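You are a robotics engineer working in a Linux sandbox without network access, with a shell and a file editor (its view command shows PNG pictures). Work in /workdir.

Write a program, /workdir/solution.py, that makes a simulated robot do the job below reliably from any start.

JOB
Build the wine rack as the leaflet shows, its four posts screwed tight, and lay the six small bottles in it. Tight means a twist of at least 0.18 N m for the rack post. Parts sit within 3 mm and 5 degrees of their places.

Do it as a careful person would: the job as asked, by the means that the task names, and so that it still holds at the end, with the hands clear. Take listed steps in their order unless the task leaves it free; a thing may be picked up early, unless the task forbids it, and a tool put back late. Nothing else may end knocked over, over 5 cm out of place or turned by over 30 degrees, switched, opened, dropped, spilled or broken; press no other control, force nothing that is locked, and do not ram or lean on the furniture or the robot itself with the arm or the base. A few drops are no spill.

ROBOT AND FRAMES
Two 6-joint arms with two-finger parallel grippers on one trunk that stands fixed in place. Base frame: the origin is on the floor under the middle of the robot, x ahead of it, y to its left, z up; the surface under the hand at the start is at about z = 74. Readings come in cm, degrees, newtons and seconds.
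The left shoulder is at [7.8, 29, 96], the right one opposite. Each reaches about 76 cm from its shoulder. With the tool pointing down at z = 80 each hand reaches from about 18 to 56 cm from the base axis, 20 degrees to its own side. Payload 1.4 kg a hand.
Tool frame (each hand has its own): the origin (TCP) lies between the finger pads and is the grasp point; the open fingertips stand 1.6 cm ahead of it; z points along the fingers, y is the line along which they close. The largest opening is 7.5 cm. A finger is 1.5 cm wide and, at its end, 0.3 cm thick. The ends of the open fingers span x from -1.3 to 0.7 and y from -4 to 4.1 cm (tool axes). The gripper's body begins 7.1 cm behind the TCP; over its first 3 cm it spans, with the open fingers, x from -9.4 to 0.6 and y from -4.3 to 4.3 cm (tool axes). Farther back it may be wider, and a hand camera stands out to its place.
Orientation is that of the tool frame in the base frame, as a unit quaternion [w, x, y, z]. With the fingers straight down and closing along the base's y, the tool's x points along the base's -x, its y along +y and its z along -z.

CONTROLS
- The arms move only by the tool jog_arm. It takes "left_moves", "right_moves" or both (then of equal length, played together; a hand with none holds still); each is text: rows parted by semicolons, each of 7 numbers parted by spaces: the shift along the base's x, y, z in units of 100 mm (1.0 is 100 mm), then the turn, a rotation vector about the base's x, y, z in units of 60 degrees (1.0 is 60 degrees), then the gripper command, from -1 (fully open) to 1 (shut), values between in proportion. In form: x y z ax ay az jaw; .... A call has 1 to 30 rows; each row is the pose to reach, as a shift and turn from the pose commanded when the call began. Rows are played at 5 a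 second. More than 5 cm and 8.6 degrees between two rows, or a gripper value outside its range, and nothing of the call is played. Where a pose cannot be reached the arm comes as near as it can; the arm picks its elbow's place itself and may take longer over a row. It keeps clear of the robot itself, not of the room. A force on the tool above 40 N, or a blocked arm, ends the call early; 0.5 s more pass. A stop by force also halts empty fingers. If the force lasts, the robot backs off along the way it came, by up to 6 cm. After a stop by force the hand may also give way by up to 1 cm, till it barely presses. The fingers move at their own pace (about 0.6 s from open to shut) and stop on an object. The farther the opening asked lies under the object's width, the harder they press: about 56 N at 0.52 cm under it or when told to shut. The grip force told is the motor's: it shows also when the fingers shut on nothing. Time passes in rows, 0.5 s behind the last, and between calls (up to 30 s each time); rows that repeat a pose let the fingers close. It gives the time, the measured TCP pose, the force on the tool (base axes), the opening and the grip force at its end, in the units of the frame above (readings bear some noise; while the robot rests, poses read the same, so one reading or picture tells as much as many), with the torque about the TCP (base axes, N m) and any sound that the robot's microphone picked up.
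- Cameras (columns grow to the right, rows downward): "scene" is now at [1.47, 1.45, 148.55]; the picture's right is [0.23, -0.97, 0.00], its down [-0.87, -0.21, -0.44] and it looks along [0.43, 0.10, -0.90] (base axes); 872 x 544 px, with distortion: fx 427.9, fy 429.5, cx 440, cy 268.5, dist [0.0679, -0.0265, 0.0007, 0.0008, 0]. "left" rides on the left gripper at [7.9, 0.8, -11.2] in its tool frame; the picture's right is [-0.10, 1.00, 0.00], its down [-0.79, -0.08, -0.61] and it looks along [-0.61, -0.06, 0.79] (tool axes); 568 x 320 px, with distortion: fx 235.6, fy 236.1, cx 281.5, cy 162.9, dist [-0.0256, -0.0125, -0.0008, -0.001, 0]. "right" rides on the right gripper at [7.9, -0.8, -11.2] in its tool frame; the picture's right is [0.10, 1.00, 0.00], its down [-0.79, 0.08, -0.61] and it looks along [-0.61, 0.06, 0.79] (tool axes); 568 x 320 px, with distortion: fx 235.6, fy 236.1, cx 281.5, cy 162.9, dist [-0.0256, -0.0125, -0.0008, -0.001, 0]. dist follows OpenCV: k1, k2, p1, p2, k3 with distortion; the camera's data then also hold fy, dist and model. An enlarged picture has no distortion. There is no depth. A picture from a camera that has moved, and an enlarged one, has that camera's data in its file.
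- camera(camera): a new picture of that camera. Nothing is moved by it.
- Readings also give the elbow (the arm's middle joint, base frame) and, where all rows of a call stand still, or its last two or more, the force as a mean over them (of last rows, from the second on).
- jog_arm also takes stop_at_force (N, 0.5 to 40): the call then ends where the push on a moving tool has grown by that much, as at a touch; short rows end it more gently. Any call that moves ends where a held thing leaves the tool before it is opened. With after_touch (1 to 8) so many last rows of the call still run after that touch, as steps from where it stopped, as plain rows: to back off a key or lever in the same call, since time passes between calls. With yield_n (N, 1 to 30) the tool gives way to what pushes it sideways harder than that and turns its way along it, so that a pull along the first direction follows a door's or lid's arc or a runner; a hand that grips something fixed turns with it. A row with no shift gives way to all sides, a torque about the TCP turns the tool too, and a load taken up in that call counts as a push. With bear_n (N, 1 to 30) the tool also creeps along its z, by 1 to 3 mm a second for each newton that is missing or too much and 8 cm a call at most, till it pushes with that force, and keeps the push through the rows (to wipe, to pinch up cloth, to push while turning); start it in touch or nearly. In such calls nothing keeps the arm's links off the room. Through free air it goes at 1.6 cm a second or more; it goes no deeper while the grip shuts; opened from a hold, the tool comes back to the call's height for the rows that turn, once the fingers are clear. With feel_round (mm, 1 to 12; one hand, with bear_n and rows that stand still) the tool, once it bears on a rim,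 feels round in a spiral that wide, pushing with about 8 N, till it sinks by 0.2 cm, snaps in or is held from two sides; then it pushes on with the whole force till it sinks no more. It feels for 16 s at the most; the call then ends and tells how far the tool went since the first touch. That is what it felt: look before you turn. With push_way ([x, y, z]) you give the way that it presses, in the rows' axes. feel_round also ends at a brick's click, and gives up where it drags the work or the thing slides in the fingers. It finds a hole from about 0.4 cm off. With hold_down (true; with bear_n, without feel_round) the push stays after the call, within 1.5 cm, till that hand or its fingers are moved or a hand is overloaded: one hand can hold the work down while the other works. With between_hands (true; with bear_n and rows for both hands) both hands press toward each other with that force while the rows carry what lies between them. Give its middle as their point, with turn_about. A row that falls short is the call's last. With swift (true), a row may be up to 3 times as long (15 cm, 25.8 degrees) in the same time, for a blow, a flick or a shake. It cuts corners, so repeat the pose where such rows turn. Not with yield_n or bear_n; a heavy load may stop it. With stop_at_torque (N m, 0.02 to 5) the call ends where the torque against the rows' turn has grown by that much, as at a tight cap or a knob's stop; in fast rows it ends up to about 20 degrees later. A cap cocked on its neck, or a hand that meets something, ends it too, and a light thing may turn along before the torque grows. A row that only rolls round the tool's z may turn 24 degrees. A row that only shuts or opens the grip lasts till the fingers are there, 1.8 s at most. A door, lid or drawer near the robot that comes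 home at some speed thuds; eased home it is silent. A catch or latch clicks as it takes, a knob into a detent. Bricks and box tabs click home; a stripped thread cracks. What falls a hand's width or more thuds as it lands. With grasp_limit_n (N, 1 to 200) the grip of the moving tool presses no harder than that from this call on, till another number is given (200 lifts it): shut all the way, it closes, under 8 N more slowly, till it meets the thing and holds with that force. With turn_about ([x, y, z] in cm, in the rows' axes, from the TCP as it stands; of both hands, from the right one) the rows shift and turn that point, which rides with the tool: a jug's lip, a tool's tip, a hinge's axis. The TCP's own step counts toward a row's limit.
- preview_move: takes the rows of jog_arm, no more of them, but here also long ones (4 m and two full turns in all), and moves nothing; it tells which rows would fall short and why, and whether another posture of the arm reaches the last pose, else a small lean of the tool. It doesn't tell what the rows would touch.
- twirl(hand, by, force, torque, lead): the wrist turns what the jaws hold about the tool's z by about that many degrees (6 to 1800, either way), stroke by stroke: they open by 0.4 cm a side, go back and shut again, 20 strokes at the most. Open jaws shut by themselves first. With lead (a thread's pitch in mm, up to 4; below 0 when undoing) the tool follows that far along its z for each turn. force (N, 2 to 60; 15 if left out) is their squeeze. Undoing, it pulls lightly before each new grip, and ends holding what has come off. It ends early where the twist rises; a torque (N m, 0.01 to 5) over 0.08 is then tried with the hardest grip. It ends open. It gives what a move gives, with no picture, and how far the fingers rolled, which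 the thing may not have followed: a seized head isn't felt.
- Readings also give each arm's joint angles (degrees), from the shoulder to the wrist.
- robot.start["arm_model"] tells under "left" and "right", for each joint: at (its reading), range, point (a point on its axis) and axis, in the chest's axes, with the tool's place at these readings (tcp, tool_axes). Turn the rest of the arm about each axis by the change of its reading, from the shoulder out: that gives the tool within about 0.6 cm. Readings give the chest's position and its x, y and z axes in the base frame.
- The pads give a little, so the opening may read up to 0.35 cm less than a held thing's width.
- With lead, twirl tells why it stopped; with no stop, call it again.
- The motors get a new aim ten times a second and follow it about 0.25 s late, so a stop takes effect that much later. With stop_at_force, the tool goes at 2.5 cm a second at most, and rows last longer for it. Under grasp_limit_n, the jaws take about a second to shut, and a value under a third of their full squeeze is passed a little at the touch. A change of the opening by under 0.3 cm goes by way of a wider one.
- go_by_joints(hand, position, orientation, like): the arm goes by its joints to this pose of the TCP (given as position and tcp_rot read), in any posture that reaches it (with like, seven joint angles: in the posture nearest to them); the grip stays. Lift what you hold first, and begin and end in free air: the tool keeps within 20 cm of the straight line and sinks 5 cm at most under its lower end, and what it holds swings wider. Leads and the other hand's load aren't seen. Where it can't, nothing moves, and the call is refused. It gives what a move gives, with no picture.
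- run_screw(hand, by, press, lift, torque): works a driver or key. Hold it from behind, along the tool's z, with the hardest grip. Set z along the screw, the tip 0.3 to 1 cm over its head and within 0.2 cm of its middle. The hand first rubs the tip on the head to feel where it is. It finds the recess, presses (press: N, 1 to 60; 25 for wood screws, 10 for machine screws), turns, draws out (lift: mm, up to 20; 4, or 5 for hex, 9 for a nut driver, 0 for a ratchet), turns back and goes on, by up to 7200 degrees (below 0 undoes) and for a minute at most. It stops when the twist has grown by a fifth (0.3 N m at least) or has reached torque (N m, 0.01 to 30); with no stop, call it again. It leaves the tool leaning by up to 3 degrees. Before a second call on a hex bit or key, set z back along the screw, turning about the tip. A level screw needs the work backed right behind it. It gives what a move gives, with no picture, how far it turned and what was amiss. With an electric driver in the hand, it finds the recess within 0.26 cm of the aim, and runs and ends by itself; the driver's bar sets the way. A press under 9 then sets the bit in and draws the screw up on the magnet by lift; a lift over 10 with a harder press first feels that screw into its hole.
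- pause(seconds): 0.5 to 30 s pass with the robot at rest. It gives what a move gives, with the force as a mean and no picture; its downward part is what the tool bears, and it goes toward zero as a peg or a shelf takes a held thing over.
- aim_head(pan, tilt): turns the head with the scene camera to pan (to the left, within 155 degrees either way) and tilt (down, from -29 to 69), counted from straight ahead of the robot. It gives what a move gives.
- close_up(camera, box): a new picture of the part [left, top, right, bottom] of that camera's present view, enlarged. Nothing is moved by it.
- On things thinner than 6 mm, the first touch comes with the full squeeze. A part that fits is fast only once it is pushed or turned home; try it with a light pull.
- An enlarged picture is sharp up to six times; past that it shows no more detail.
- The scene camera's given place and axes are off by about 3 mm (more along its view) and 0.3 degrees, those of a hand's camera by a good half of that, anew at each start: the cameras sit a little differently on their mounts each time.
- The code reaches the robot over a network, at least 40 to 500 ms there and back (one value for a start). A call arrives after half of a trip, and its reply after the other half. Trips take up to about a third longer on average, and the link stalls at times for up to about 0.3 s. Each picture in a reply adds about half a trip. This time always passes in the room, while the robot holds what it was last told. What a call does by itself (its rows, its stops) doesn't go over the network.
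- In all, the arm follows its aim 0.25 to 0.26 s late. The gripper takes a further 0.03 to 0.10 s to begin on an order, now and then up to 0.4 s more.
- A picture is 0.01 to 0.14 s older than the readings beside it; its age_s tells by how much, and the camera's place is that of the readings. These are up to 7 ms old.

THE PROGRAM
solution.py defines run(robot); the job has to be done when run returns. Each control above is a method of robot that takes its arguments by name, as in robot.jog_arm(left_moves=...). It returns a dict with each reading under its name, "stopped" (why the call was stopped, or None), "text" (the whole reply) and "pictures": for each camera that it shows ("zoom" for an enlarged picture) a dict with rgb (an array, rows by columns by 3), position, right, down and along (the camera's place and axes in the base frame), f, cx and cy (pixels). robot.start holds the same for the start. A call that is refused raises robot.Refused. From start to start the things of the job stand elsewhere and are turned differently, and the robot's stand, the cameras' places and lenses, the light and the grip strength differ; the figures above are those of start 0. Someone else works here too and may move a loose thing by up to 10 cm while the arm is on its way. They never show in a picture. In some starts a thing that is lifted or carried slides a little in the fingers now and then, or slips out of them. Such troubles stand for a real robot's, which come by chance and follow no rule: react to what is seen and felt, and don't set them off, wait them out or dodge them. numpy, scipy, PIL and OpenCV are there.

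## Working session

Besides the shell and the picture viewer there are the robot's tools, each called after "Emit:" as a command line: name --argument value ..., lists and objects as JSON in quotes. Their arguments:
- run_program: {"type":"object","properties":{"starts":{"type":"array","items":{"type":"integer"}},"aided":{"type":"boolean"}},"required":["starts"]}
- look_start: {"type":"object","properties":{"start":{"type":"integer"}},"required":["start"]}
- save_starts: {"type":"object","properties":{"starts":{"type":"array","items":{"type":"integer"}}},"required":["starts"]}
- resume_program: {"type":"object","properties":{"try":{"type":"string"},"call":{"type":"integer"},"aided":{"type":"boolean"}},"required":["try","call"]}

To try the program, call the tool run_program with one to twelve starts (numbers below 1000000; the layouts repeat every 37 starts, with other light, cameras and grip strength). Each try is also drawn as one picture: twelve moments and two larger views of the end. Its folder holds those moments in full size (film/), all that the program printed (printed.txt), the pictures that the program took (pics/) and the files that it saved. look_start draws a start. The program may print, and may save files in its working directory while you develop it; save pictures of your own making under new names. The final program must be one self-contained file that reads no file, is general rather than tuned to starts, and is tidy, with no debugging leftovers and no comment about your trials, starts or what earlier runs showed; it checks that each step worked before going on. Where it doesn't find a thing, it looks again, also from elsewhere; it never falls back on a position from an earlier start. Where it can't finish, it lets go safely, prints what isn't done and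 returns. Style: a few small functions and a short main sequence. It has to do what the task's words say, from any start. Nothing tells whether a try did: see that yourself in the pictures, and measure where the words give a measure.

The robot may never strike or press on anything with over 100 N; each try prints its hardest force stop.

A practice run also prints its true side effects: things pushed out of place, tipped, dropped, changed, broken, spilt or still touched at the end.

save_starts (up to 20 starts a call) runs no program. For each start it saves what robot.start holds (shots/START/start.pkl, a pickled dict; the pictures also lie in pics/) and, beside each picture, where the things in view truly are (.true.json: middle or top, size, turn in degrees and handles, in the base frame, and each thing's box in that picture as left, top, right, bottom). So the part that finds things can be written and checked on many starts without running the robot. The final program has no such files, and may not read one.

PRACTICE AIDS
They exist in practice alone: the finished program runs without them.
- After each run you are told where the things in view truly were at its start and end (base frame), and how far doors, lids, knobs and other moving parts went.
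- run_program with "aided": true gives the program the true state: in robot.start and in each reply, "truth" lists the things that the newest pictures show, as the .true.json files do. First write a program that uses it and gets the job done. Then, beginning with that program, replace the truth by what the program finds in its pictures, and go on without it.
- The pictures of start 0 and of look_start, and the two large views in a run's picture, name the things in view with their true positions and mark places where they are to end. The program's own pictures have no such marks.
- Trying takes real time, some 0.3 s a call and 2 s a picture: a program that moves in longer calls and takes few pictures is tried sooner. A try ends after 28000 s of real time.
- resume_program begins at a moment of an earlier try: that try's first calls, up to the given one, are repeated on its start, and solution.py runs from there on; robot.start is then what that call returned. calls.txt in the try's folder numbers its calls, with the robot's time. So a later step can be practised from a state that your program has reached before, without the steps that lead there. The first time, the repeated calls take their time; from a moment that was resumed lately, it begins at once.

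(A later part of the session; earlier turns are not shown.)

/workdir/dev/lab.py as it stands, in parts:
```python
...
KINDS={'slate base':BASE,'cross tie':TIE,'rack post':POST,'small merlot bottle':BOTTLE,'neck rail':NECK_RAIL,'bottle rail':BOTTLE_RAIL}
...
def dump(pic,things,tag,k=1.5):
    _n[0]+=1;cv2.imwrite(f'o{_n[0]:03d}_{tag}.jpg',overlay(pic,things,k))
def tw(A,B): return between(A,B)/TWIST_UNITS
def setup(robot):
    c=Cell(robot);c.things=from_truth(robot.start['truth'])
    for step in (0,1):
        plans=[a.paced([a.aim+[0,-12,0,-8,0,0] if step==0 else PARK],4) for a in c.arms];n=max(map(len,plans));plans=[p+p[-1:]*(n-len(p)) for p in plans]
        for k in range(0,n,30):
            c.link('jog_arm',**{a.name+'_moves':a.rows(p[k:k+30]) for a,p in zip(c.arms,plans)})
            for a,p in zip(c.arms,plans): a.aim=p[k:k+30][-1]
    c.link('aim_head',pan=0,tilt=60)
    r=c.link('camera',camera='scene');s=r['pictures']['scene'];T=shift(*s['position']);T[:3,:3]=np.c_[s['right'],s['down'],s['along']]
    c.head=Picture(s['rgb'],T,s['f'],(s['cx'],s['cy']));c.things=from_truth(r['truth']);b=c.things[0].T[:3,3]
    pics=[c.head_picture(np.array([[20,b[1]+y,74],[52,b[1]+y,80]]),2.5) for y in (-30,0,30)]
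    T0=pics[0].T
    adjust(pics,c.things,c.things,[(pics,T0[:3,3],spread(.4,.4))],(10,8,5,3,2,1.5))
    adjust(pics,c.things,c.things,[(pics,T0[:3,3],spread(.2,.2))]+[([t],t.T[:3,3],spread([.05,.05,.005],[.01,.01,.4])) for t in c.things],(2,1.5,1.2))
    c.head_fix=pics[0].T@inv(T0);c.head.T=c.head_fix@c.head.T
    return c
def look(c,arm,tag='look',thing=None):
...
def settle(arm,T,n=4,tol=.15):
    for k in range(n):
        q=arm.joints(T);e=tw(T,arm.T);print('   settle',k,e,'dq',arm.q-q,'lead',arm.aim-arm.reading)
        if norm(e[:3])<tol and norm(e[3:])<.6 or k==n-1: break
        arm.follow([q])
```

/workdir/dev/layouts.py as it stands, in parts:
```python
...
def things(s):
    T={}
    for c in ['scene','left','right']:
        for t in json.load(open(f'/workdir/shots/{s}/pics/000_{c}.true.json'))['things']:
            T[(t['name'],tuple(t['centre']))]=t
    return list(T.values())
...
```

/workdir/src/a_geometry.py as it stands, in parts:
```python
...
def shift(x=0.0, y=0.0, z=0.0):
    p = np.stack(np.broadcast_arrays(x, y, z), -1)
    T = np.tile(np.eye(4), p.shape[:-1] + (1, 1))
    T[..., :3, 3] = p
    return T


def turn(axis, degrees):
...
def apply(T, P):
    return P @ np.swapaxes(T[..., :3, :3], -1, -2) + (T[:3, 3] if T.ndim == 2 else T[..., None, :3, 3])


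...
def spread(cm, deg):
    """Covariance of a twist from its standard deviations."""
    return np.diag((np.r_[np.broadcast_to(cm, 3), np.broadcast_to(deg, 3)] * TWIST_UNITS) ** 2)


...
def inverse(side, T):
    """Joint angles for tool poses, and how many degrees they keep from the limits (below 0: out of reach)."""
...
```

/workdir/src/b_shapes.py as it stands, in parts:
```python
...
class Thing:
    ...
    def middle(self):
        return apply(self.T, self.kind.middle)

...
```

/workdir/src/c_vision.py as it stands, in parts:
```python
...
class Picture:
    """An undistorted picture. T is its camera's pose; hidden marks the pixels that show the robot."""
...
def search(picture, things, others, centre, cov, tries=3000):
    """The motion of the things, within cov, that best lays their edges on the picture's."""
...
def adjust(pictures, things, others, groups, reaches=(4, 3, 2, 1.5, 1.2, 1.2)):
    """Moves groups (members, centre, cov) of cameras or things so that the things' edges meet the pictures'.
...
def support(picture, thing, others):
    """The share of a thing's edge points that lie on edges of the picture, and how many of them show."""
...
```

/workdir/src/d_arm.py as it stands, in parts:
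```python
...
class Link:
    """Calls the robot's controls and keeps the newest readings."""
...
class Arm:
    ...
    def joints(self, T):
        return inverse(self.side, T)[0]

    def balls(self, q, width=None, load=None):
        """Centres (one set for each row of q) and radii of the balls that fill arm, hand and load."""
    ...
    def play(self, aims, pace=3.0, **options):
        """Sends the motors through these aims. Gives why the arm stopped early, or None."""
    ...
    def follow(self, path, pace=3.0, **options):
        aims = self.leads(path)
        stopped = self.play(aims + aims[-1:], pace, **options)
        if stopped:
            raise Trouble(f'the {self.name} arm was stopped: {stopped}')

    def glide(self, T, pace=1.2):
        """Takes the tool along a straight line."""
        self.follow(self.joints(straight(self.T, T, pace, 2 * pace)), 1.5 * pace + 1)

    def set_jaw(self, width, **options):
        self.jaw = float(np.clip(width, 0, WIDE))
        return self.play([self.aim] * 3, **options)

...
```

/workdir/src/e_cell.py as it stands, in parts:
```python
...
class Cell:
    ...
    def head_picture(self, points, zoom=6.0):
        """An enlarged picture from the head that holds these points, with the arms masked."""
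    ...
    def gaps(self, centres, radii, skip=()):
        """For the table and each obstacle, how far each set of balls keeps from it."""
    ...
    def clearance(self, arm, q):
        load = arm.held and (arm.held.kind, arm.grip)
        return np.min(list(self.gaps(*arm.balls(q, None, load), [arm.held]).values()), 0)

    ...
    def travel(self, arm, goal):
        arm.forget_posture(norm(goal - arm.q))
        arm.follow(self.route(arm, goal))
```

Emit:
run_program --starts '[5]' --aided true

```text
start 5: the program ran to its end; ended at 151 s after 80 calls; force stops 0; side effects: none; picture: runs/011_start5/film.png
truly, at the start (base frame, cm): slate base middle [37.5, -12.5, 76.1], turned -90.0 degrees; neck rail middle [35.0, 8.5, 76.6], turned 0.0 degrees; bottle rail middle [35.0, 13.7, 76.2], turned 0.0 degrees; cross tie middle [43.5, 19.5, 75.4], turned 0.0 degrees; small merlot bottle middle [22.7, -2.8, 83.2], turned -172.0 degrees; small merlot bottle middle [29.3, 40.8, 83.2], turned -130.0 degrees; small merlot bottle middle [39.9, 25.1, 84.0], turned 109.0 degrees; neck rail middle [35.0, -33.5, 76.6], turned 0.0 degrees; bottle rail middle [35.0, -38.7, 76.2], turned 0.0 degrees; cross tie middle [25.5, -56.7, 75.4], turned -111.0 degrees; small merlot bottle middle [43.6, -61.9, 83.2], turned 21.0 degrees; small merlot bottle middle [50.5, -26.6, 83.2], turned 72.0 degrees; small merlot bottle middle [45.9, -50.0, 84.0], turned 26.0 degrees; rack post middle [36.6, 38.0, 79.0], turned -100.0 degrees; rack post middle [25.6, 27.2, 79.8], turned 172.0 degrees; rack post middle [57.4, -39.6, 79.0], turned -112.0 degrees
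truly, at the end (base frame, cm): slate base middle [37.5, -12.5, 76.1], turned -90.0 degrees; neck rail middle [32.1, -12.6, 77.5], turned -90.0 degrees; bottle rail middle [35.0, 13.7, 76.2], turned 0.0 degrees; cross tie middle [43.5, 19.5, 75.4], turned 0.0 degrees; small merlot bottle middle [22.7, -2.8, 83.2], turned -172.0 degrees; small merlot bottle middle [29.3, 40.8, 83.2], turned -130.0 degrees; small merlot bottle middle [39.9, 25.1, 84.0], turned 109.0 degrees; neck rail middle [35.0, -33.5, 76.6], turned 0.0 degrees; bottle rail middle [43.0, -12.6, 77.0], turned 90.0 degrees; cross tie middle [25.5, -56.7, 75.4], turned -111.0 degrees; small merlot bottle middle [43.6, -61.9, 83.2], turned 21.0 degrees; small merlot bottle middle [50.5, -26.6, 83.2], turned 72.0 degrees; small merlot bottle middle [45.9, -50.0, 84.0], turned 26.0 degrees; rack post middle [36.6, 38.0, 79.0], turned -100.0 degrees; rack post middle [25.6, 27.2, 79.8], turned 172.0 degrees; rack post middle [57.4, -39.6, 79.0], turned -112.0 degrees
04] off [ 1.66 -1.33  2.07 -3.25  1.7  -3.27] sup [0.9 0.9 1.  0.8 0.  0.8 0.9 0.9 0.7 1.  1. ]
  in hand [ 0.02  0.17  0.01 -0.28  0.38  0.09] (np.float64(1.0), 84)
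over moved [ 0.44  0.14 -0.49  0.34 -0.15  0.4 ] off [ 1.18 -0.31  1.28 -3.21  1.97 -3.25] sup [0.7 0.  0.  0.8 0.  0.9 1.  0.8 0.  0.  0.7]
  in hand [-0.1  -0.03 -0.05 -0.08  0.07  0.19] (np.float64(0.9506172839506173), 81)
hover moved [ 0.02  0.16 -0.1   0.52  0.07 -0.06] off [ 1.14  0.05  0.91 -2.72  2.19 -3.35] sup [0.6 0.  0.  0.8 0.  0.  1.  0.7 0.  0.  0. ]
  in hand [ 0.01  0.02  0.02 -0.01 -0.1  -0.18] (np.float64(0.9629629629629629), 81)
   settle 0 [-0.21  0.61 -0.55  1.37  0.54  0.44] dq [-0.11  0.26  1.04  0.16  0.25  0.34] lead [ 0.59 -0.88 -0.45 -0.44 -0.34  0.66]
   settle 1 [-0.22  0.03 -0.25  0.35  0.28 -0.25] dq [ 0.19  0.26  0.14  0.06 -0.05 -0.06] lead [ 0.39 -1.36 -1.24 -0.96 -0.85 -0.84]
   settle 2 [ 0.14  0.02 -0.1  -0.04  0.16  0.05] dq [-0.21  0.36 -0.46  0.16 -0.15 -0.16] lead [-0.29 -1.46 -0.77 -1.11 -0.69 -0.68]
   settle 3 [-0.2   0.06 -0.24  0.46  0.1   0.14] dq [0.19 0.26 0.14 0.06 0.15 0.34] lead [ 0.31 -1.36  0.96 -0.96  0.75  0.56]
hover2 moved [-0.08 -0.05 -0.   -0.02  0.08  0.01] off [ 1.22  0.11  0.79 -2.64  2.1  -3.26] sup [0.6 0.  0.  0.9 0.  0.9 1.  0.7 0.  0.  0. ]
  in hand [ 0.01 -0.04  0.11 -0.12 -2.03  0.15] (np.float64(0.9753086419753086), 81)
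  head [ 0.04 -0.08  0.02 -0.13  0.87  0.08] (np.float64(0.9743589743589743), 117)
holes hand [-13.62  -0.24   3.77  13.36  -0.24   2.6 ] head [-13.54  -0.2    3.76  13.44  -0.18   2.65]
  head [-0.16 -0.18  0.21 -0.69  0.42 -0.23] (np.float64(0.9924812030075187), 133)
down [-13.71  -0.14   2.56  13.29  -0.04   2.24] [4.2, -11.6, 6.6] head [-13.53  -0.24   2.61  13.47  -0.25   2.61]
  head [-0.09 -0.18  0.31 -1.11  0.58 -0.27] (np.float64(0.9924812030075187), 133)
wig 0 None [-13.57  -0.12   2.09  13.43  -0.12   2.08] [-1.7, 2.5, 1.9] head [-13.39  -0.15   2.14  13.6   -0.27   2.65]
  head [-0.09 -0.08  0.31 -0.37  0.63 -0.06] (np.float64(0.9850746268656716), 134)
wig 1 None [-13.6   -0.07   0.82  13.4   -0.07   0.68] [3.7, -5.0, 0.9] head [-13.52  -0.15   1.04  13.48  -0.17   1.07]
  head [-0.06 -0.09  0.17 -0.02  0.58 -0.19] (np.float64(0.96875), 128)
wig 2 None [-13.52   0.01  -0.08  13.48   0.1   -0.12] [2.0, -2.9, 2.0] head [-13.43  -0.01   0.08  13.57  -0.01   0.06]
  head [-0.08 -0.13  0.19 -0.14  0.17 -0.2 ] (np.float64(0.9317073170731708), 205)
released [-13.44  -0.02   0.11  13.56  -0.02   0.07]
```

```bash
cd /workdir/runs/011_start5; ls -la --time-style=full-iso solution.py printed.txt; cut -c1-200 printed.txt | head -75; ls *.jpg
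```

```text
-rw-r--r-- 1 agent agent 7410 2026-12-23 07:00:11.953819133 +0000 printed.txt
-rw-r--r-- 1 agent agent 2641 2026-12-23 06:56:34.535869126 +0000 solution.py
fix [-0.38 -0.29  0.16 -0.1   0.02  0.18]
pre moved [-0.12 -0.18 -0.09 -1.27 -2.25 -0.35] off [-0.12 -2.25  2.75 -3.02  0.6   0.23] sup [1.  0.  0.9 0.9 1.  0.9 0.  0.7 0.7]
   settle 0 [-0.98  0.2  -0.16  0.39  1.33 -0.22] dq [-0.19 -0.3   1.27  0.42  0.    0.03] lead [-0.31  1.4  -0.17 -1.32  0.9  -0.93]
   settle 1 [-0.08  0.09  0.05 -0.07  0.11  0.28] dq [ 0.21 -0.2   0.17  0.12  0.1  -0.07] lead [ 0.29  1.3  -1.27 -1.02  0.8  -0.86]
pre2 moved [-0.04  0.   -0.11  0.02  0.07 -0.04] off [-0.13 -2.08  2.85 -3.21  0.6   0.25] sup [1.  0.  1.  0.9 1.  0.9 0.  0.6 0. ]
   settle 0 [-0.56  0.08 -0.    0.2   1.05 -0.06] dq [-0.11 -0.03  0.34  0.75  0.1  -0.05] lead [-0.39  1.13  0.76 -1.65  0.7  -0.81]
   settle 1 [-0.19 -0.03  0.03  0.01  0.37 -0.06] dq [-0.11 -0.03  0.04  0.35  0.1  -0.05] lead [-0.28  1.16 -1.14 -1.25  0.6  -0.76]
   settle 2 [-0.15 -0.04  0.02 -0.02  0.28 -0.06] dq [-0.11 -0.03  0.04  0.25  0.1  -0.05] lead [-0.17  1.19 -1.19 -1.15  0.5  -0.71]
   settle 3 [-0.15 -0.04  0.02 -0.02  0.28 -0.06] dq [-0.11 -0.03  0.04  0.25  0.1  -0.05] lead [-0.06  1.22 -1.23 -1.15  0.4  -0.67]
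width 1.96 58.1 [-0.07 -0.07  0.05 -0.05  0.18  0.04]
lifted moved [ 0.14  0.06  0.02 -0.08 -0.1   0.29] off [ 0.11 -2.    2.66 -3.22  0.65  0.2 ] sup [1.  0.  1.  1.  0.9 0.4 0.8 0. ]
  in hand [ 0.01  0.06 -0.13  0.56  0.04  0.41] (np.float64(0.975609756097561), 82)
over moved [-0.02  0.15 -0.25 -0.14 -0.09 -0.33] off [ 0.35 -1.64  2.69 -3.59  0.8   0.77] sup [0.9 0.9 0.  0.  0.9 0.  0.  0.  0.  0. ]
  in hand [-0.   -0.09  0.01  0.04  0.04 -0.09] (np.float64(0.9866666666666667), 75)
hover moved [-0.13  0.16  0.06 -0.35 -0.15  0.34] off [ 0.79 -1.79  2.86 -3.58  1.17  0.88] sup [0.9 0.  0.  0.  0.8 0.  0.  0.  0.  0.  0. ]
  in hand [ 0.03 -0.03  0.04  0.01 -0.12 -0.08] (np.float64(0.9047619047619048), 84)
   settle 0 [-0.63 -0.02 -0.27 -0.89  0.7   0.59] dq [ 0.58 -0.04  0.94  0.12  0.49  0.  ] lead [-0.61  0.99  0.46 -1.1  -0.9  -0.84]
   settle 1 [-0.19 -0.01 -0.15 -0.31  0.2   0.18] dq [ 0.18  0.06  0.34 -0.08  0.19  0.  ] lead [-0.68  0.93 -1.44 -1.02 -1.09 -0.85]
   settle 2 [-0.13  0.01 -0.11 -0.26  0.11  0.18] dq [ 0.18  0.06  0.24 -0.08  0.19  0.  ] lead [-0.68  0.88 -1.34 -0.95 -1.09 -0.85]
   settle 3 [-0.13  0.01 -0.11 -0.26  0.11  0.18] dq [ 0.18  0.06  0.24 -0.08  0.19  0.  ] lead [-0.68  0.82 -1.34 -0.87 -1.09 -0.86]
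hover2 moved [-0.05  0.01  0.   -0.16 -0.05  0.11] off [ 0.91 -1.85  3.   -3.63  1.33  0.89] sup [1.  0.  0.  0.  0.8 0.  0.  0.  1.  0.  0. ]
  in hand [ 0.03  0.02 -0.01  0.03  0.    0.09] (np.float64(0.9259259259259259), 81)
  head [-0.04  0.02  0.04 -0.12  0.64  0.04] (np.float64(0.9583333333333334), 240)
holes hand [-13.52   0.13   3.67  13.48   0.23   3.48] head [-13.51   0.16   3.74  13.49   0.28   3.49]
  head [-0.03  0.08  0.17  0.23  0.58  0.2 ] (np.float64(0.9708333333333333), 240)
down [-13.67   0.61   2.58  13.33   0.61   2.52] [-3.4, -0.2, 10.2] head [-13.59   0.59   2.7   13.41   0.68   2.74]
  head [0.06 0.01 0.16 2.06 0.83 0.17] (np.float64(0.926530612244898), 245)
wig 0 None [-13.43   0.19   1.89  13.57   0.32   2.03] [0.4, -0.8, 2.9] head [-13.4    0.09   1.56  13.58   0.3    2.68]
  head [-0.01  0.07  0.07  2.15  0.7   0.24] (np.float64(0.9369747899159664), 238)
wig 1 None [-13.54   0.08   0.62  13.46   0.03   0.51] [2.0, 2.0, -0.9] head [-13.47   0.03   0.19  13.52   0.09   1.09]
  head [-0.01  0.09  0.09  0.92  0.59  0.45] (np.float64(0.9641255605381166), 223)
wig 2 None [-13.67   0.11   0.22  13.33  -0.03  -0.21] [-3.6, -1.1, 3.5] head [-13.58   0.01   0.1   13.42   0.09   0.1 ]
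  head [0.   0.08 0.1  1.17 0.31 0.38] (np.float64(0.9923664122137404), 262)
released [-13.59  -0.01   0.09  13.41   0.08   0.12]
pre moved [-0.06 -0.38 -0.07 -0.14 -2.98 -4.87] off [ 1.73 -1.43  1.85 -2.94  1.6  -3.18] sup [1.  0.9 0.9 1.  0.9 0.  0.8 0.9 0.9 0.7 1.  0.9]
   settle 0 [-0.26  0.21 -0.04  0.4   0.55  0.18] dq [-0.04 -0.01  0.24  0.46  0.    0.13] lead [-0.46  1.11  0.86 -1.36 -0.9   0.77]
   settle 1 [ 0.02 -0.07  0.06 -0.11  0.19  0.28] dq [-0.04  0.09 -0.26  0.26 -0.2   0.23] lead [-0.41  1.02 -0.84 -1.16 -0.7   0.54]
pre2 moved [-0.09  0.15 -0.12  0.32  0.13 -0.06] off [ 1.71 -1.32  2.03 -2.93  1.78 -3.25] sup [0.9 0.9 0.9 1.  0.9 0.  0.8 0.5 0.9 0.7 0.8 0.8]
   settle 0 [-0.29  0.24  0.05  0.38  0.56  0.12] dq [-0.06 -0.17  0.3   0.55 -0.02  0.06] lead [-0.35  1.27  0.8  -1.45 -0.68 -0.96]
   settle 1 [-0.1   0.11  0.05  0.09  0.16  0.02] dq [-0.06 -0.17  0.2   0.15 -0.02 -0.04] lead [-0.29  1.27 -1.3  -1.05 -0.66 -0.92]
   settle 2 [-0.13  0.14 -0.01  0.15  0.24 -0.08] dq [-0.06 -0.07  0.2   0.15 -0.02 -0.14] lead [-0.23  1.17 -1.3  -1.05 -0.64 -0.77]
   settle 3 [-0.13  0.07 -0.01  0.09  0.16 -0.18] dq [ 0.04 -0.07  0.2   0.05 -0.02 -0.14] lead [-0.27  1.24 -1.3  -0.95 -0.62 -0.63]
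width 1.93 58.1 [-0.02 -0.01  0.04 -0.03 -0.   -0.18]
lifted moved [ 0.1  -0.06 -0.03 -0.23 -0.19  0.04] off [ 1.66 -1.33  2.07 -3.25  1.7  -3.27] sup [0.9 0.9 1.  0.8 0.  0.8 0.9 0.9 0.7 1.  1. ]
  in hand [ 0.02  0.17  0.01 -0.28  0.38  0.09] (np.float64(1.0), 84)
over moved [ 0.44  0.14 -0.49  0.34 -0.15  0.4 ] off [ 1.18 -0.31  1.28 -3.21  1.97 -3.25] sup [0.7 0.  0.  0.8 0.  0.9 1.  0.8 0.  0.  0.7]
  in hand [-0.1  -0.03 -0.05 -0.08  0.07  0.19] (np.float64(0.9506172839506173), 81)
hover moved [ 0.02  0.16 -0.1   0.52  0.07 -0.06] off [ 1.14  0.05  0.91 -2.72  2.19 -3.35] sup [0.6 0.  0.  0.8 0.  0.  1.  0.7 0.  0.  0. ]
  in hand [ 0.01  0.02  0.02 -0.01 -0.1  -0.18] (np.float64(0.9629629629629629), 81)
   settle 0 [-0.21  0.61 -0.55  1.37  0.54  0.44] dq [-0.11  0.26  1.04  0.16  0.25  0.34] lead [ 0.59 -0.88 -0.45 -0.44 -0.34  0.66]
   settle 1 [-0.22  0.03 -0.25  0.35  0.28 -0.25] dq [ 0.19  0.26  0.14  0.06 -0.05 -0.06] lead [ 0.39 -1.36 -1.24 -0.96 -0.85 -0.84]
   settle 2 [ 0.14  0.02 -0.1  -0.04  0.16  0.05] dq [-0.21  0.36 -0.46  0.16 -0.15 -0.16] lead [-0.29 -1.46 -0.77 -1.11 -0.69 -0.68]
   settle 3 [-0.2   0.06 -0.24  0.46  0.1   0.14] dq [0.19 0.26 0.14 0.06 0.15 0.34] lead [ 0.31 -1.36  0.96 -0.96  0.75  0.56]
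hover2 moved [-0.08 -0.05 -0.   -0.02  0.08  0.01] off [ 1.22  0.11  0.79 -2.64  2.1  -3.26] sup [0.6 0.  0.  0.9 0.  0.9 1.  0.7 0.  0.  0. ]
  in hand [ 0.01 -0.04  0.11 -0.12 -2.03  0.15] (np.float64(0.9753086419753086), 81)
  head [ 0.04 -0.08  0.02 -0.13  0.87  0.08] (np.float64(0.9743589743589743), 117)
holes hand [-13.62  -0.24   3.77  13.36  -0.24   2.6 ] head [-13.54  -0.2    3.76  13.44  -0.18   2.65]
  head [-0.16 -0.18  0.21 -0.69  0.42 -0.23] (np.float64(0.9924812030075187), 133)
down [-13.71  -0.14   2.56  13.29  -0.04   2.24] [4.2, -11.6, 6.6] head [-13.53  -0.24   2.61  13.47  -0.25   2.61]
  head [-0.09 -0.18  0.31 -1.11  0.58 -0.27] (np.float64(0.9924812030075187), 133)
wig 0 None [-13.57  -0.12   2.09  13.43  -0.12   2.08] [-1.7, 2.5, 1.9] head [-13.39  -0.15   2.14  13.6   -0.27   2.65]
  head [-0.09 -0.08  0.31 -0.37  0.63 -0.06] (np.float64(0.9850746268656716), 134)
wig 1 None [-13.6   -0.07   0.82  13.4   -0.07   0.68] [3.7, -5.0, 0.9] head [-13.52  -0.15   1.04  13.48  -0.17   1.07]
  head [-0.06 -0.09  0.17 -0.02  0.58 -0.19] (np.float64(0.96875), 128)
wig 2 None [-13.52   0.01  -0.08  13.48   0.1   -0.12] [2.0, -2.9, 2.0] head [-13.43  -0.01   0.08  13.57  -0.01   0.06]
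  head [-0.08 -0.13  0.19 -0.14  0.17 -0.2 ] (np.float64(0.9317073170731708), 205)
released [-13.44  -0.02   0.11  13.56  -0.02   0.07]
o001_pre.jpg
o002_pre2.jpg
o003_lifted.jpg
o004_over.jpg
o005_hover.jpg
o006_hover2.jpg
o007_hover.jpg
o008_down.jpg
o009_wig.jpg
o010_wig.jpg
o011_wig.jpg
o012_rel.jpg
o013_pre.jpg
o014_pre2.jpg
o015_lifted.jpg
o016_over.jpg
o017_hover.jpg
o018_hover2.jpg
o019_hover.jpg
o020_down.jpg
o021_wig.jpg
o022_wig.jpg
o023_wig.jpg
o024_rel.jpg
```

```bash
cd /workdir; python - <<'E'
s=open('dev/lab.py').read()
s=s.replace("    for step in (0,1):\n","    for a in c.arms: sync(a)\n    for step in (0,1):\n")
s+='''def sync(arm):
    n=arm.link.now;arm.link('go_by_joints',hand=arm.name,position=n[arm.name+'_position'],orientation=n[arm.name+'_tcp_rot'],like=n[arm.name+'_joint angles'])
    arm.aim=np.delete(n[arm.name+'_joint angles'],2);arm.jaw=arm.width if not arm.held else 0
def wiggle(arm,aim,amp,n=28):
    t=np.arange(1,n+1)[:,None]
    return list(aim+amp*np.sin(2*np.pi*t/np.array([4.3,5.2,6.1,4.7,3.9,7.3])+np.arange(6)))+[aim]
def head_fit(c,th,tag,cov=None):
    cov=spread(.3,1) if cov is None else cov
    pic=c.head_picture(apply(th.T,th.kind.balls[:,:3]))
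    T0=th.T;G=search(pic,[th],c.things,th.middle,cov);th.T=G@th.T
    adjust([pic],[th],c.things,[([th],th.middle,cov)]);print('  head',tw(T0,th.T),support(pic,th,c.things));dump(pic,c.things,tag,1);T=th.T;th.T=T0;return T
def brief(r,h): return ' | '.join(l for l in r['text'].split('\\n') if not l.startswith(('chest','head','left' if h=='right' else 'right',h+'_elbow',h+'_tcp')))
'''
open('dev/lab.py','w').write(s)
E
cat > /workdir/solution.py <<'E'
import sys;sys.path.insert(0,'/workdir/dev')
from lab import *
def run(robot):
    c=setup(robot);L,R=c.arms;base=c.things[0]
    extra=Thing(POST,shift(21.5,-15.7,74));c.things.append(extra);extra.T=head_fit(c,extra,'extra',spread([1,1,.01],.01))
    for arm,post,xy in ((R,extra,(13.5,-5.5)),(L,min((t for t in c.things if t.kind is POST),key=lambda t:norm(t.middle[:2]-[25.6,27.2])),(-13.5,5.5))):
        goal=shift(*apply(base.T,np.array([*xy,SLAB+TAB])));post.T=shift(*post.T[:3,3])
        G=turn('z',-90 if arm is R else 0)@shift(0,0,5.2)@turn('y',180)
        if arm is R: G=turn('z',180+90)@shift(0,0,5.2)@turn('y',180)
        G=max((turn('z',a)@shift(0,0,5.2)@turn('y',180) for a in range(0,360,15)),key=lambda G:min(inverse(arm.side,shift(z=7)@post.T@G)[1]-3,1)+min(1,c.clearance(arm,arm.joints(post.T@G)[None]-0)[0]*0)+min(v[0] for k,v in c.gaps(*arm.balls(arm.joints(post.T@G)[None],5),[post]).items()))
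        arm.set_jaw(5)
        c.travel(arm,arm.joints(shift(z=7)@post.T@G));look(c,arm,'pre')
        arm.glide(post.T@G);settle(arm,post.T@G)
        arm.set_jaw(0);print('width',arm.width,tw(post.T@G,arm.T))
        arm.held,arm.grip=post,inv(arm.T)@post.T
        arm.glide(shift(z=5)@arm.T);look(c,arm,'lifted')
        goal=max((goal@turn('z',a) for a in range(0,360,10)),key=lambda T:-abs(arm.joints(T@inv(arm.grip))[5]))
        c.travel(arm,arm.joints(shift(z=3)@goal@inv(arm.grip)));settle(arm,shift(z=2.2)@goal@inv(arm.grip),3);look(c,arm,'hover')
        settle(arm,shift(z=1.6)@goal@inv(arm.grip));print('head',tw(goal,head_fit(c,post,'hover')))
        arm.glide(shift(z=0)@goal@inv(arm.grip),.5)
        print('down',tw(goal,post.T),c.link.now[arm.name+'_contact_force'],'head',tw(goal,head_fit(c,post,'down')))
        for k in range(2):
            z=tw(goal,post.T)[2]
            aim=arm.joints(shift(z=z-1.3)@goal@inv(arm.grip))-arm.offset
            s=arm.play(wiggle(arm,aim,arm.lag+[.1,.1,.1,.2,.2,.5]),4)
            print('wig',k,s,tw(goal,post.T),c.link.now[arm.name+'_contact_force'],'head',tw(goal,head_fit(c,post,'wig')))
        arm.play([arm.reading]);look(c,arm,'seated');print(tw(goal,post.T))
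        for k in range(6):
            r=c.link('twirl',hand=arm.name,by=360 if k<2 else 720,lead=1.25,torque=.25,force=20)
            print('TW',brief(r,arm.name));print(tw(goal,arm.T@arm.grip),[t for t in r['truth'] if 'post' in t['name'] and norm(np.array(t['centre'][:2])-goal[:2,3])<4])
            arm.held=None;post.T=goal;post.T=head_fit(c,post,'tw',spread(.5,2));print('   post',tw(goal,post.T))
            if 'tight' in r['text'] or r['stopped']: break
        arm.aim=arm.reading;arm.set_jaw(5)
        arm.glide(shift(z=7)@arm.T);sync(arm)
        c.travel(arm,PARK)
E
```

```text
(no output)
```

Emit:
resume_program --try "011_start5" --call 80 --aided true

```text
start 5: the program ran to its end; ended at 316 s after 75 calls; force stops 0; side effects: none; picture: runs/012_start5/film.png
truly, at the start (base frame, cm): slate base middle [37.5, -12.5, 76.1], turned -90.0 degrees; neck rail middle [35.0, 8.5, 76.6], turned 0.0 degrees; bottle rail middle [35.0, 13.7, 76.2], turned 0.0 degrees; cross tie middle [43.5, 19.5, 75.4], turned 0.0 degrees; small merlot bottle middle [22.7, -2.8, 83.2], turned -172.0 degrees; small merlot bottle middle [29.3, 40.8, 83.2], turned -130.0 degrees; small merlot bottle middle [39.9, 25.1, 84.0], turned 109.0 degrees; neck rail middle [35.0, -33.5, 76.6], turned 0.0 degrees; bottle rail middle [35.0, -38.7, 76.2], turned 0.0 degrees; cross tie middle [25.5, -56.7, 75.4], turned -111.0 degrees; small merlot bottle middle [43.6, -61.9, 83.2], turned 21.0 degrees; small merlot bottle middle [50.5, -26.6, 83.2], turned 72.0 degrees; small merlot bottle middle [45.9, -50.0, 84.0], turned 26.0 degrees; rack post middle [36.6, 38.0, 79.0], turned -100.0 degrees; rack post middle [25.6, 27.2, 79.8], turned 172.0 degrees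; rack post middle [57.4, -39.6, 79.0], turned -112.0 degrees
truly, at the end (base frame, cm): slate base middle [37.5, -12.5, 76.1], turned -90.0 degrees; neck rail middle [32.1, -12.6, 77.5], turned -90.0 degrees; bottle rail middle [35.0, 13.7, 76.2], turned 0.0 degrees; cross tie middle [43.5, 19.5, 75.4], turned 0.0 degrees; small merlot bottle middle [22.7, -2.8, 83.2], turned -172.0 degrees; small merlot bottle middle [29.3, 40.8, 83.2], turned -130.0 degrees; small merlot bottle middle [39.9, 25.1, 84.0], turned 109.0 degrees; neck rail middle [35.0, -33.5, 76.6], turned 0.0 degrees; bottle rail middle [43.1, -12.6, 77.0], turned 90.0 degrees; cross tie middle [25.5, -56.7, 75.4], turned -111.0 degrees; small merlot bottle middle [43.6, -61.9, 83.2], turned 21.0 degrees; small merlot bottle middle [50.5, -26.6, 83.2], turned 72.0 degrees; small merlot bottle middle [45.9, -50.0, 84.0], turned 26.0 degrees; rack post middle [36.6, 38.0, 79.0], turned -100.0 degrees; rack post middle [37.5, -2.4, 76.9], turned -48.0 degrees; rack post middle [57.4, -39.6, 79.0], turned -112.0 degrees
.15] lead [ 0.19  1.57 -2.11  2.1  -0.89 -1.05]
   settle 1 [ 0.18 -0.13  0.6  -0.54 -0.68 -0.26] dq [ 0.01 -0.62 -0.29  0.05 -0.01 -0.25] lead [-0.51  1.72  1.39 -0.95 -0.89 -0.65]
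   settle 2 [ 0.16 -0.14  0.59 -0.6  -0.75  0.04] dq [ 0.01 -0.92  0.31 -0.35 -0.01  0.05] lead [-0.52  2.02  0.79 -0.6  -0.88  0.85]
hover moved [ 0.27  0.31 -1.86  0.86  0.63 -0.28] off [ 1.12 -1.25  2.59 -2.87  1.34 -3.93] sup [0.7 0.9 1.  1.  0.4 0.  0.  0.8 0.8 0.  0.  0.  0.2]
  in hand [-0.04 -0.03 -0.02  0.22  0.6   0.65] (np.float64(0.8), 45)
   settle 0 [ 0.43  0.12 -0.65 -0.15  0.37 -0.89] dq [-0.44  1.76 -1.91  0.35 -0.36 -1.33] lead [-0.52  2.02  0.79 -0.6  -0.88  0.85]
   settle 1 [ 0.19  0.02 -0.51  0.01 -0.53  0.02] dq [-0.04 -0.14  1.39 -1.65  0.34 -0.03] lead [ 0.54 -0.96 -0.29  0.75  0.56  0.93]
   settle 2 [-0.03  0.05 -0.49  0.02 -0.03  0.41] dq [-0.04 -0.24  1.59 -1.35  0.04  0.37] lead [ 0.59 -0.71 -2.69  2.25 -0.94  0.56]
   settle 3 [-0.13 -0.05 -0.47 -0.16  0.37 -0.49] dq [ 0.06  0.06  0.99 -0.85 -0.36 -0.43] lead [ 0.53  1.04 -2.09  1.75 -0.58 -0.47]
  head [ 0.1   0.17  0.28 -0.24 -1.83  0.26] (np.float64(0.9655172413793104), 29)
head [-0.06  0.11  1.41 -0.4  -1.46 -0.23]
  head [ 0.08  0.12  0.18 -0.45 -1.35  0.  ] (np.float64(0.9393939393939394), 33)
down [-0.21  0.1   0.91  0.14  0.27 -0.29] [6.8, -3.0, 8.8] head [-0.13  0.22  1.08 -0.31 -1.08 -0.28]
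  head [ 0.31  0.14 -0.41 -0.05 -1.06 -0.35] (np.float64(0.9142857142857143), 35)
wig 0 None [ 0.03 -0.01  0.95 -0.43 -0.44  0.01] [-4.1, 3.6, 2.9] head [ 0.34  0.13  0.54 -0.48 -1.5  -0.34]
  head [ 0.05  0.07  0.05 -0.33 -1.34 -0.42] (np.float64(0.8918918918918919), 37)
wig 1 None [ 0.13 -0.03  0.96 -0.35 -0.5   0.01] [-1.7, 1.5, 2.8] head [ 0.17  0.04  1.01 -0.68 -1.84 -0.41]
seated moved [ 0.04  0.04 -0.02 -0.14 -0.25  0.27] off [ 1.05 -1.77  3.6  -3.64  1.39 -3.74] sup [0.7 0.9 1.  1.  0.5 0.  0.  0.8 0.8 1.  0.  0.  0.2]
  in hand [-0.01  0.05  0.02 -0.09  0.12  0.79] (np.float64(0.8222222222222222), 45)
[ 0.14 -0.    0.97 -0.63 -0.77 -0.51]
TW t: 300.5 | left_position: [42.15, 1.99, 80.42] | left_contact_force: [0.1, 0.8, -0.3] | left_mean force: [-0.98, 0.97, 0.15] | left_torque: [-0.01, 0.05, 0.03] | left_width: 0.0 | left_finger_force: 44.3 | left_joint angles: [42.5, 49.1, 0.0, 74.8, 60.7, 89.1, -115.2] | fingers rolled: 100.0 | strokes: 2 | stopped: the grip shut on nothing
[  -1.42    0.7    -1.51    0.29    3.81 -121.11] []
  head [0. 0. 0. 0. 0. 0.] (0.0, 0)
   post [0. 0. 0. 0. 0. 0.]
```

```bash
cd /workdir/runs/012_start5; cut -c1-330 printed.txt | head -48; ls *.jpg
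```

```text
  head [-0.    2.13  0.   -0.   -0.01  0.  ] (np.float64(1.0), 89)
pre moved [ 0.03  0.32  0.06  0.29 -3.2  -0.17] off [ 2.08 -2.35  1.72 -2.06  1.69  2.24] sup [1.  1.  0.  0.  1.  0.  0.8 1.  0.  0.9 0.  0.  0.  1. ]
   settle 0 [-0.49 -0.54  1.7  -1.03  0.24  0.05] dq [ 0.16 -4.66 -0.89  6.35  0.69  0.12] lead [-0.66  5.76  1.99 -7.25 -1.59 -1.02]
   settle 1 [-0.36 -0.4   1.65 -0.71 -0.03  0.14] dq [ 0.16 -4.46 -0.89  5.75  0.59  0.02] lead [-0.66  5.56  1.99 -6.65 -1.49 -1.03]
   settle 2 [-0.36 -0.4   1.65 -0.71 -0.03  0.14] dq [ 0.16 -4.46 -0.89  5.75  0.59  0.02] lead [-0.66  5.56  1.99 -6.65 -1.49 -1.05]
   settle 3 [-0.37 -0.45  1.62 -0.71 -0.02  0.24] dq [ 0.06 -4.46 -0.79  5.65  0.59 -0.18] lead [-0.56  5.56  1.89 -6.55 -1.49 -0.87]
width 2.42 [-0.35 -0.44  1.59 -0.65 -0.11  0.14]
lifted moved [ 0.08 -0.01 -0.05 -0.05 -0.25  0.04] off [ 2.08 -2.34  1.8  -2.33  1.88  2.2 ] sup [0.9 1.  0.  0.  0.9 0.  0.9 1.  0.  0.9 0.  0. ]
  in hand [ 0.32  0.37  0.01 -0.97 -1.06  0.49] (np.float64(0.9516129032258065), 62)
   settle 0 [-0.13 -0.37  2.53  0.3   0.12 -0.32] dq [-0.88 -2.61 -3.11  5.81 -0.33 -0.55] lead [ 0.38  2.91  3.17 -4.87  1.23 -0.35]
   settle 1 [-0.37 -0.23  1.74  0.39  0.23 -0.01] dq [-0.58 -2.31 -1.51  4.01 -0.43 -0.55] lead [ 1.08  3.41  2.61 -4.91  1.33  1.45]
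   settle 2 [-0.39 -0.27  1.7   0.29  0.22 -0.02] dq [-0.58 -2.31 -1.41  3.91 -0.33 -0.55] lead [ 1.08  3.41  2.51 -4.81  1.23  1.45]
hover moved [-0.16 -0.67 -0.27  0.87  0.26  0.  ] off [ 0.31 -2.36  2.54 -2.8   0.91  0.44] sup [0.9 0.9 0.9 0.3 1.  0.8 1.  1.  0.5 1.  1. ]
  in hand [ 0.02 -0.21 -0.24  0.36  0.38  0.07] (np.float64(0.9682539682539683), 63)
   settle 0 [-0.75 -0.92  2.27  1.46  0.06 -0.08] dq [-2.38 -4.08 -0.7   4.72 -1.52 -2.26] lead [ 1.08  3.41  2.51 -4.81  1.23  1.45]
   settle 1 [-0.82 -0.21  1.38  0.54  1.31 -0.01] dq [-0.58 -1.98 -0.8   4.02 -0.72 -0.56] lead [ 1.08  3.08  1.9  -4.92  1.62  1.46]
   settle 2 [-0.81 -0.24  1.38  0.44  1.29 -0.01] dq [-0.58 -1.98 -0.8   4.02 -0.62 -0.56] lead [ 1.08  3.08  1.9  -4.92  1.52  1.46]
   settle 3 [-0.83 -0.24  1.34  0.43  1.39 -0.01] dq [-0.58 -1.88 -0.8   4.02 -0.62 -0.56] lead [ 1.08  2.98  1.9  -4.92  1.52  1.46]
  head [-0.13  0.01  0.21 -0.13 -0.21 -0.15] (np.float64(0.9423076923076923), 52)
head [-1.12 -0.19  3.16  0.3   1.18 -0.17]
  head [-0.05  0.01  0.14  0.02 -0.33 -0.89] (np.float64(0.9795918367346939), 49)
down [-0.27 -0.02  1.82  0.45  0.49 -0.21] [0.5, -1.7, 2.2] head [-0.32 -0.01  1.95  0.47  0.16 -1.1 ]
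  head [ 0.09 -0.06 -0.24 -0.03 -0.21  0.66] (np.float64(0.9607843137254902), 51)
wig 0 None [ 0.35 -0.02  2.2   0.75 -0.28 -0.2 ] [1.3, -0.5, -1.2] head [ 0.44 -0.08  1.96  0.71 -0.48  0.46]
  head [-0.03 -0.01  0.04 -0.11 -0.29  0.53] (np.float64(0.96), 50)
wig 1 None [ 0.38  0.05  2.55  0.78 -0.47 -0.3 ] [-0.8, 0.3, -1.3] head [ 0.35  0.04  2.59  0.67 -0.76  0.23]
seated moved [ 0.07  0.15 -0.16 -0.11 -0.13  0.2 ] off [ 0.65 -2.13  2.65 -3.25  1.04  0.59] sup [0.9 0.9 0.9 0.3 0.9 0.9 1.  1.  0.8 0.9 1. ]
  in hand [ 0.04 -0.03 -0.1   0.13  0.03 -0.12] (np.float64(0.9193548387096774), 62)
[ 0.39  0.04  3.14  0.6  -0.25 -0.19]
TW t: 224.0 | right_position: [32.06, -25.81, 87.46] | right_contact_force: [-0.3, 0.2, 0.3] | right_mean force: [-0.24, -0.35, 1.12] | right_torque: [0.02, 0.07, 0.07] | right_width: 0.0 | right_finger_force: 2.5 | right_joint angles: [-1.6, 5.4, 0.0, 124.1, 52.2, 88.1, 82.9] | fingers rolled: 100.0 | strokes: 2 | stopped: the 
[  0.16   0.74   3.69   2.02   1.26 -89.97] []
  head [-1.45  0.59 -0.72  0.87  2.18  0.51] (np.float64(0.18604651162790697), 86)
   post [-1.45  0.59 -0.72  0.87  2.18  0.51]
pre moved [-0.6   0.04  0.07  1.29 -2.3  -4.69] off [ 1.07 -3.34  2.16 -1.24  1.12 -3.62] sup [0.  0.  1.  1.  0.  0.9 0.8 0.  0.  1. ]
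   settle 0 [-0.46 -0.4  -0.44 -1.57  1.17  0.02] dq [-0.16  1.41  0.44 -0.57 -1.48 -0.15] lead [-0.34 -0.31  0.66 -0.33  0.58  1.05]
   settle 1 [-0.12 -0.08 -0.32 -0.11  0.47 -0.09] dq [ 0.14  0.91  0.14 -0.57 -0.08  0.05] lead [ 0.36 -2.01 -1.24  1.47  0.98  0.85]
   settle 2 [ 0.08 -0.01 -0.22  0.12 -0.01  0.01] dq [ 0.14  0.61  0.04 -0.67  0.12  0.15] lead [ 0.22 -1.71 -1.28  1.57  0.86  0.71]
   settle 3 [ 0.14 -0.01 -0.16  0.13 -0.11  0.01] dq [ 0.14  0.51 -0.06 -0.57  0.12  0.15] lead [ 0.08 -1.61 -1.22  1.47  0.74  0.56]
width 2.42 [ 0.18  0.05 -0.14  0.33 -0.1   0.11]
lifted moved [-0.02 -0.16 -0.06 -0.03 -0.2  -0.17] off [ 1.49 -3.48  2.46 -1.59  1.08 -3.37] sup [0.  0.  1.  1.  0.  0.4 0.8 0.  0. ]
  in hand [-0.3  -0.18 -0.24  0.11 -0.32  2.08] (np.float64(0.8936170212765957), 47)
   settle 0 [-0.01 -0.34  0.71 -0.42 -0.52 -0.16] dq [ 0.31 -0.22 -1.29  0.85 -0.01  0.15] lead [ 0.19  1.57 -2.11  2.1  -0.89 -1.05]
   settle 1 [ 0.18 -0.13  0.6  -0.54 -0.68 -0.26] dq [ 0.01 -0.62 -0.29  0.05 -0.01 -0.25] lead [-0.51  1.72  1.39 -0.95 -0.89 -0.65]
   settle 2 [ 0.16 -0.14  0.59 -0.6  -0.75  0.04] dq [ 0.01 -0.92  0.31 -0.35 -0.01  0.05] lead [-0.52  2.02  0.79 -0.6  -0.88  0.85]
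hover moved [ 0.27  0.31 -1.86  0.86  0.63 -0.28] off [ 1.12 -1.25  2.59 -2.87  1.34 -3.93] sup [0.7 0.9 1.  1.  0.4 0.  0.  0.8 0.8 0.  0.  0.  0.2]
  in hand [-0.04 -0.03 -0.02  0.22  0.6   0.65] (np.float64(0.8), 45)
   settle 0 [ 0.43  0.12 -0.65 -0.15  0.37 -0.89] dq [-0.44  1.76 -1.91  0.35 -0.36 -1.33] lead [-0.52  2.02  0.79 -0.6  -0.88  0.85]
   settle 1 [ 0.19  0.02 -0.51  0.01 -0.53  0.02] dq [-0.04 -0.14  1.39 -1.65  0.34 -0.03] lead [ 0.54 -0.96 -0.29  0.75  0.56  0.93]
o001_extra.jpg
o002_pre.jpg
o003_lifted.jpg
o004_hover.jpg
o005_hover.jpg
o006_down.jpg
o007_wig.jpg
o008_wig.jpg
o009_seated.jpg
o010_tw.jpg
o011_pre.jpg
o012_lifted.jpg
o013_hover.jpg
o014_hover.jpg
o015_down.jpg
o016_wig.jpg
o017_wig.jpg
o018_seated.jpg
o019_tw.jpg
```

View /workdir/runs/012_start5/film.png

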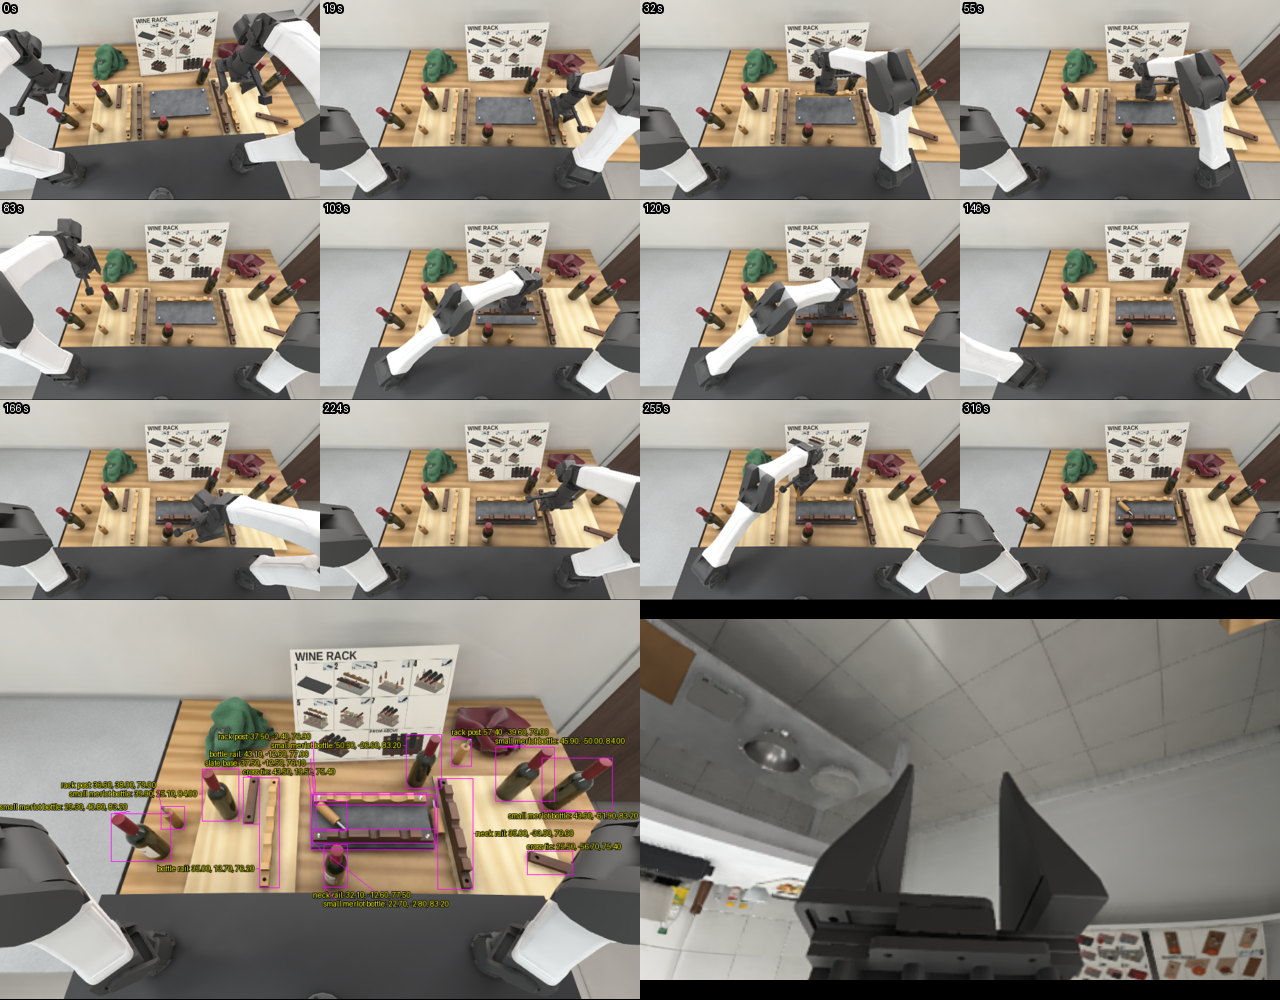

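```bash
cd /workdir; sed -n '78,100p' runs/012_start5/calls.txt | tr '\n' ';'; cat >> dev/lab.py <<'E'
ALLKINDS={k.name:k for k in KINDS.values()}
import copy
def snapshot(c):
    return copy.deepcopy(dict(things=[(t.kind.name,t.T) for t in c.things],head_fix=c.head_fix,head=c.head and (c.head.T,c.head.f,c.head.centre),
        arms=[{**{k:v for k,v in a.__dict__.items() if k not in('link','held')},'held':c.things.index(a.held) if a.held else None} for a in c.arms]))
STATES={};CELL=[]
_call=Link.__call__
def _logged(self,control,**kw):
    if CELL: STATES[self.now['t']]=snapshot(CELL[0]);pickle.dump(STATES,open('states.pkl','wb'))
    r=_call(self,control,**kw)
    odd=[l for l in r['text'].split('\n') if not l.startswith(('t:','left_','right_','chest','head','truth'))]
    if odd and control not in('close_up','camera'): print('   >>',r.get('t'),control,odd)
    return r
Link.__call__=_logged
_init=Cell.__init__
def _made(self,robot): _init(self,robot);CELL[:]=[self]
Cell.__init__=_made
def restore(robot,folder):
    S=pickle.load(open(f'/workdir/runs/{folder}/states.pkl','rb'));t=min(S,key=lambda t:abs(t-robot.start['t']));s=S[t];print('restored',t,robot.start['t'])
    c=Cell(robot);c.things=[Thing(ALLKINDS[k],T) for k,T in s['things']];c.head_fix=s['head_fix'];c.head=Picture(np.zeros((544,872,3),np.uint8),*s['head'])
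    for a,d in zip(c.arms,s['arms']): a.__dict__.update(d);a.held=None if d['held'] is None else c.things[d['held']]
    return c
E
cat > /workdir/solution.py <<'E'
import sys;sys.path.insert(0,'/workdir/dev')
from lab import *
def run(robot):
    c=setup(robot);L,R=c.arms;base=c.things[0]
    extra=Thing(POST,shift(21.5,-13.6,74));c.things.append(extra)
    arm,post,xy=L,min((t for t in c.things if t.kind is POST),key=lambda t:norm(t.middle[:2]-[25.6,27.2])),(-13.5,5.5)
    goal=shift(*apply(base.T,np.array([*xy,SLAB+TAB])));post.T=shift(*post.T[:3,3])
    G=max((turn('z',a)@shift(0,0,5.2)@turn('y',180) for a in range(0,360,15)),key=lambda G:min(inverse(arm.side,shift(z=7)@post.T@G)[1]-3,1)+min(v[0] for k,v in c.gaps(*arm.balls(arm.joints(post.T@G)[None],5),[post]).items()))
    arm.set_jaw(5)
    c.travel(arm,arm.joints(shift(z=7)@post.T@G));sync(arm);look(c,arm,'pre')
    arm.glide(post.T@G);settle(arm,post.T@G)
    arm.set_jaw(0);print('width',arm.width,tw(post.T@G,arm.T))
    arm.held,arm.grip=post,inv(arm.T)@post.T
    arm.glide(shift(z=5)@arm.T);look(c,arm,'lifted');print('grip',inv(arm.grip)[:3,3])
    goal=max((goal@turn('z',a) for a in range(0,360,10)),key=lambda T:-abs(arm.joints(T@inv(arm.grip))[5]-100))
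    c.travel(arm,arm.joints(shift(z=3)@goal@inv(arm.grip)));sync(arm);settle(arm,shift(z=2.2)@goal@inv(arm.grip),3);look(c,arm,'hover')
    settle(arm,shift(z=1.6)@goal@inv(arm.grip));print('head',tw(goal,head_fit(c,post,'hover')))
    arm.glide(shift(z=0)@goal@inv(arm.grip),.5)
    print('down',tw(goal,post.T),c.link.now[arm.name+'_contact_force'],'head',tw(goal,head_fit(c,post,'down')))
    for k in range(1):
        z=tw(goal,post.T)[2]
        aim=arm.joints(shift(z=z-1.6)@goal@inv(arm.grip))-arm.offset
        s=arm.play(wiggle(arm,aim,arm.lag+[.1,.1,.1,.2,.2,.5]),4)
        print('wig',k,s,tw(goal,post.T),c.link.now[arm.name+'_contact_force'],'head',tw(goal,head_fit(c,post,'wig')))
    print('t',c.link.now['t'])
    for a in range(0,200,25):
        way=shift(z=-.7)@goal@turn('z',-np.linspace(a+5,a+25,5))@inv(arm.grip)
        arm.follow(arm.joints(way));g=goal@turn('z',-a-25)
        print(a+25,c.link.now['t'],tw(g,post.T),arm.width,c.link.now[arm.name+'_contact_force'],c.link.now[arm.name+'_torque'])
    print('head',tw(g,head_fit(c,post,'turned')));look(c,arm,'turned');print(tw(g,post.T))
    for dz in (0,.5,1,1.5,2):
        arm.follow([arm.joints(shift(z=.6+dz)@g@inv(arm.grip))]);print('pull',dz,tw(g,post.T),c.link.now[arm.name+'_contact_force'])
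    print('head',tw(g,head_fit(c,post,'pulled')))
E
```

```text
78 138.4 s close_up;79 145.7 s jog_arm;80 150.7 s jog_arm;81 151.5 s go_by_joints;82 152.3 s go_by_joints;83 153.6 s jog_arm;84 154.8 s jog_arm;85 155.8 s aim_head;86 155.9 s camera;87 156.1 s close_up;88 156.2 s close_up;89 156.4 s close_up;90 157.5 s close_up;91 159.3 s jog_arm;92 165.7 s jog_arm;93 165.8 s close_up;94 168.1 s jog_arm;95 169.0 s jog_arm;96 170.0 s jog_arm;97 170.9 s jog_arm;98 172.3 s jog_arm;99 174.2 s jog_arm;100 174.3 s close_up;
```

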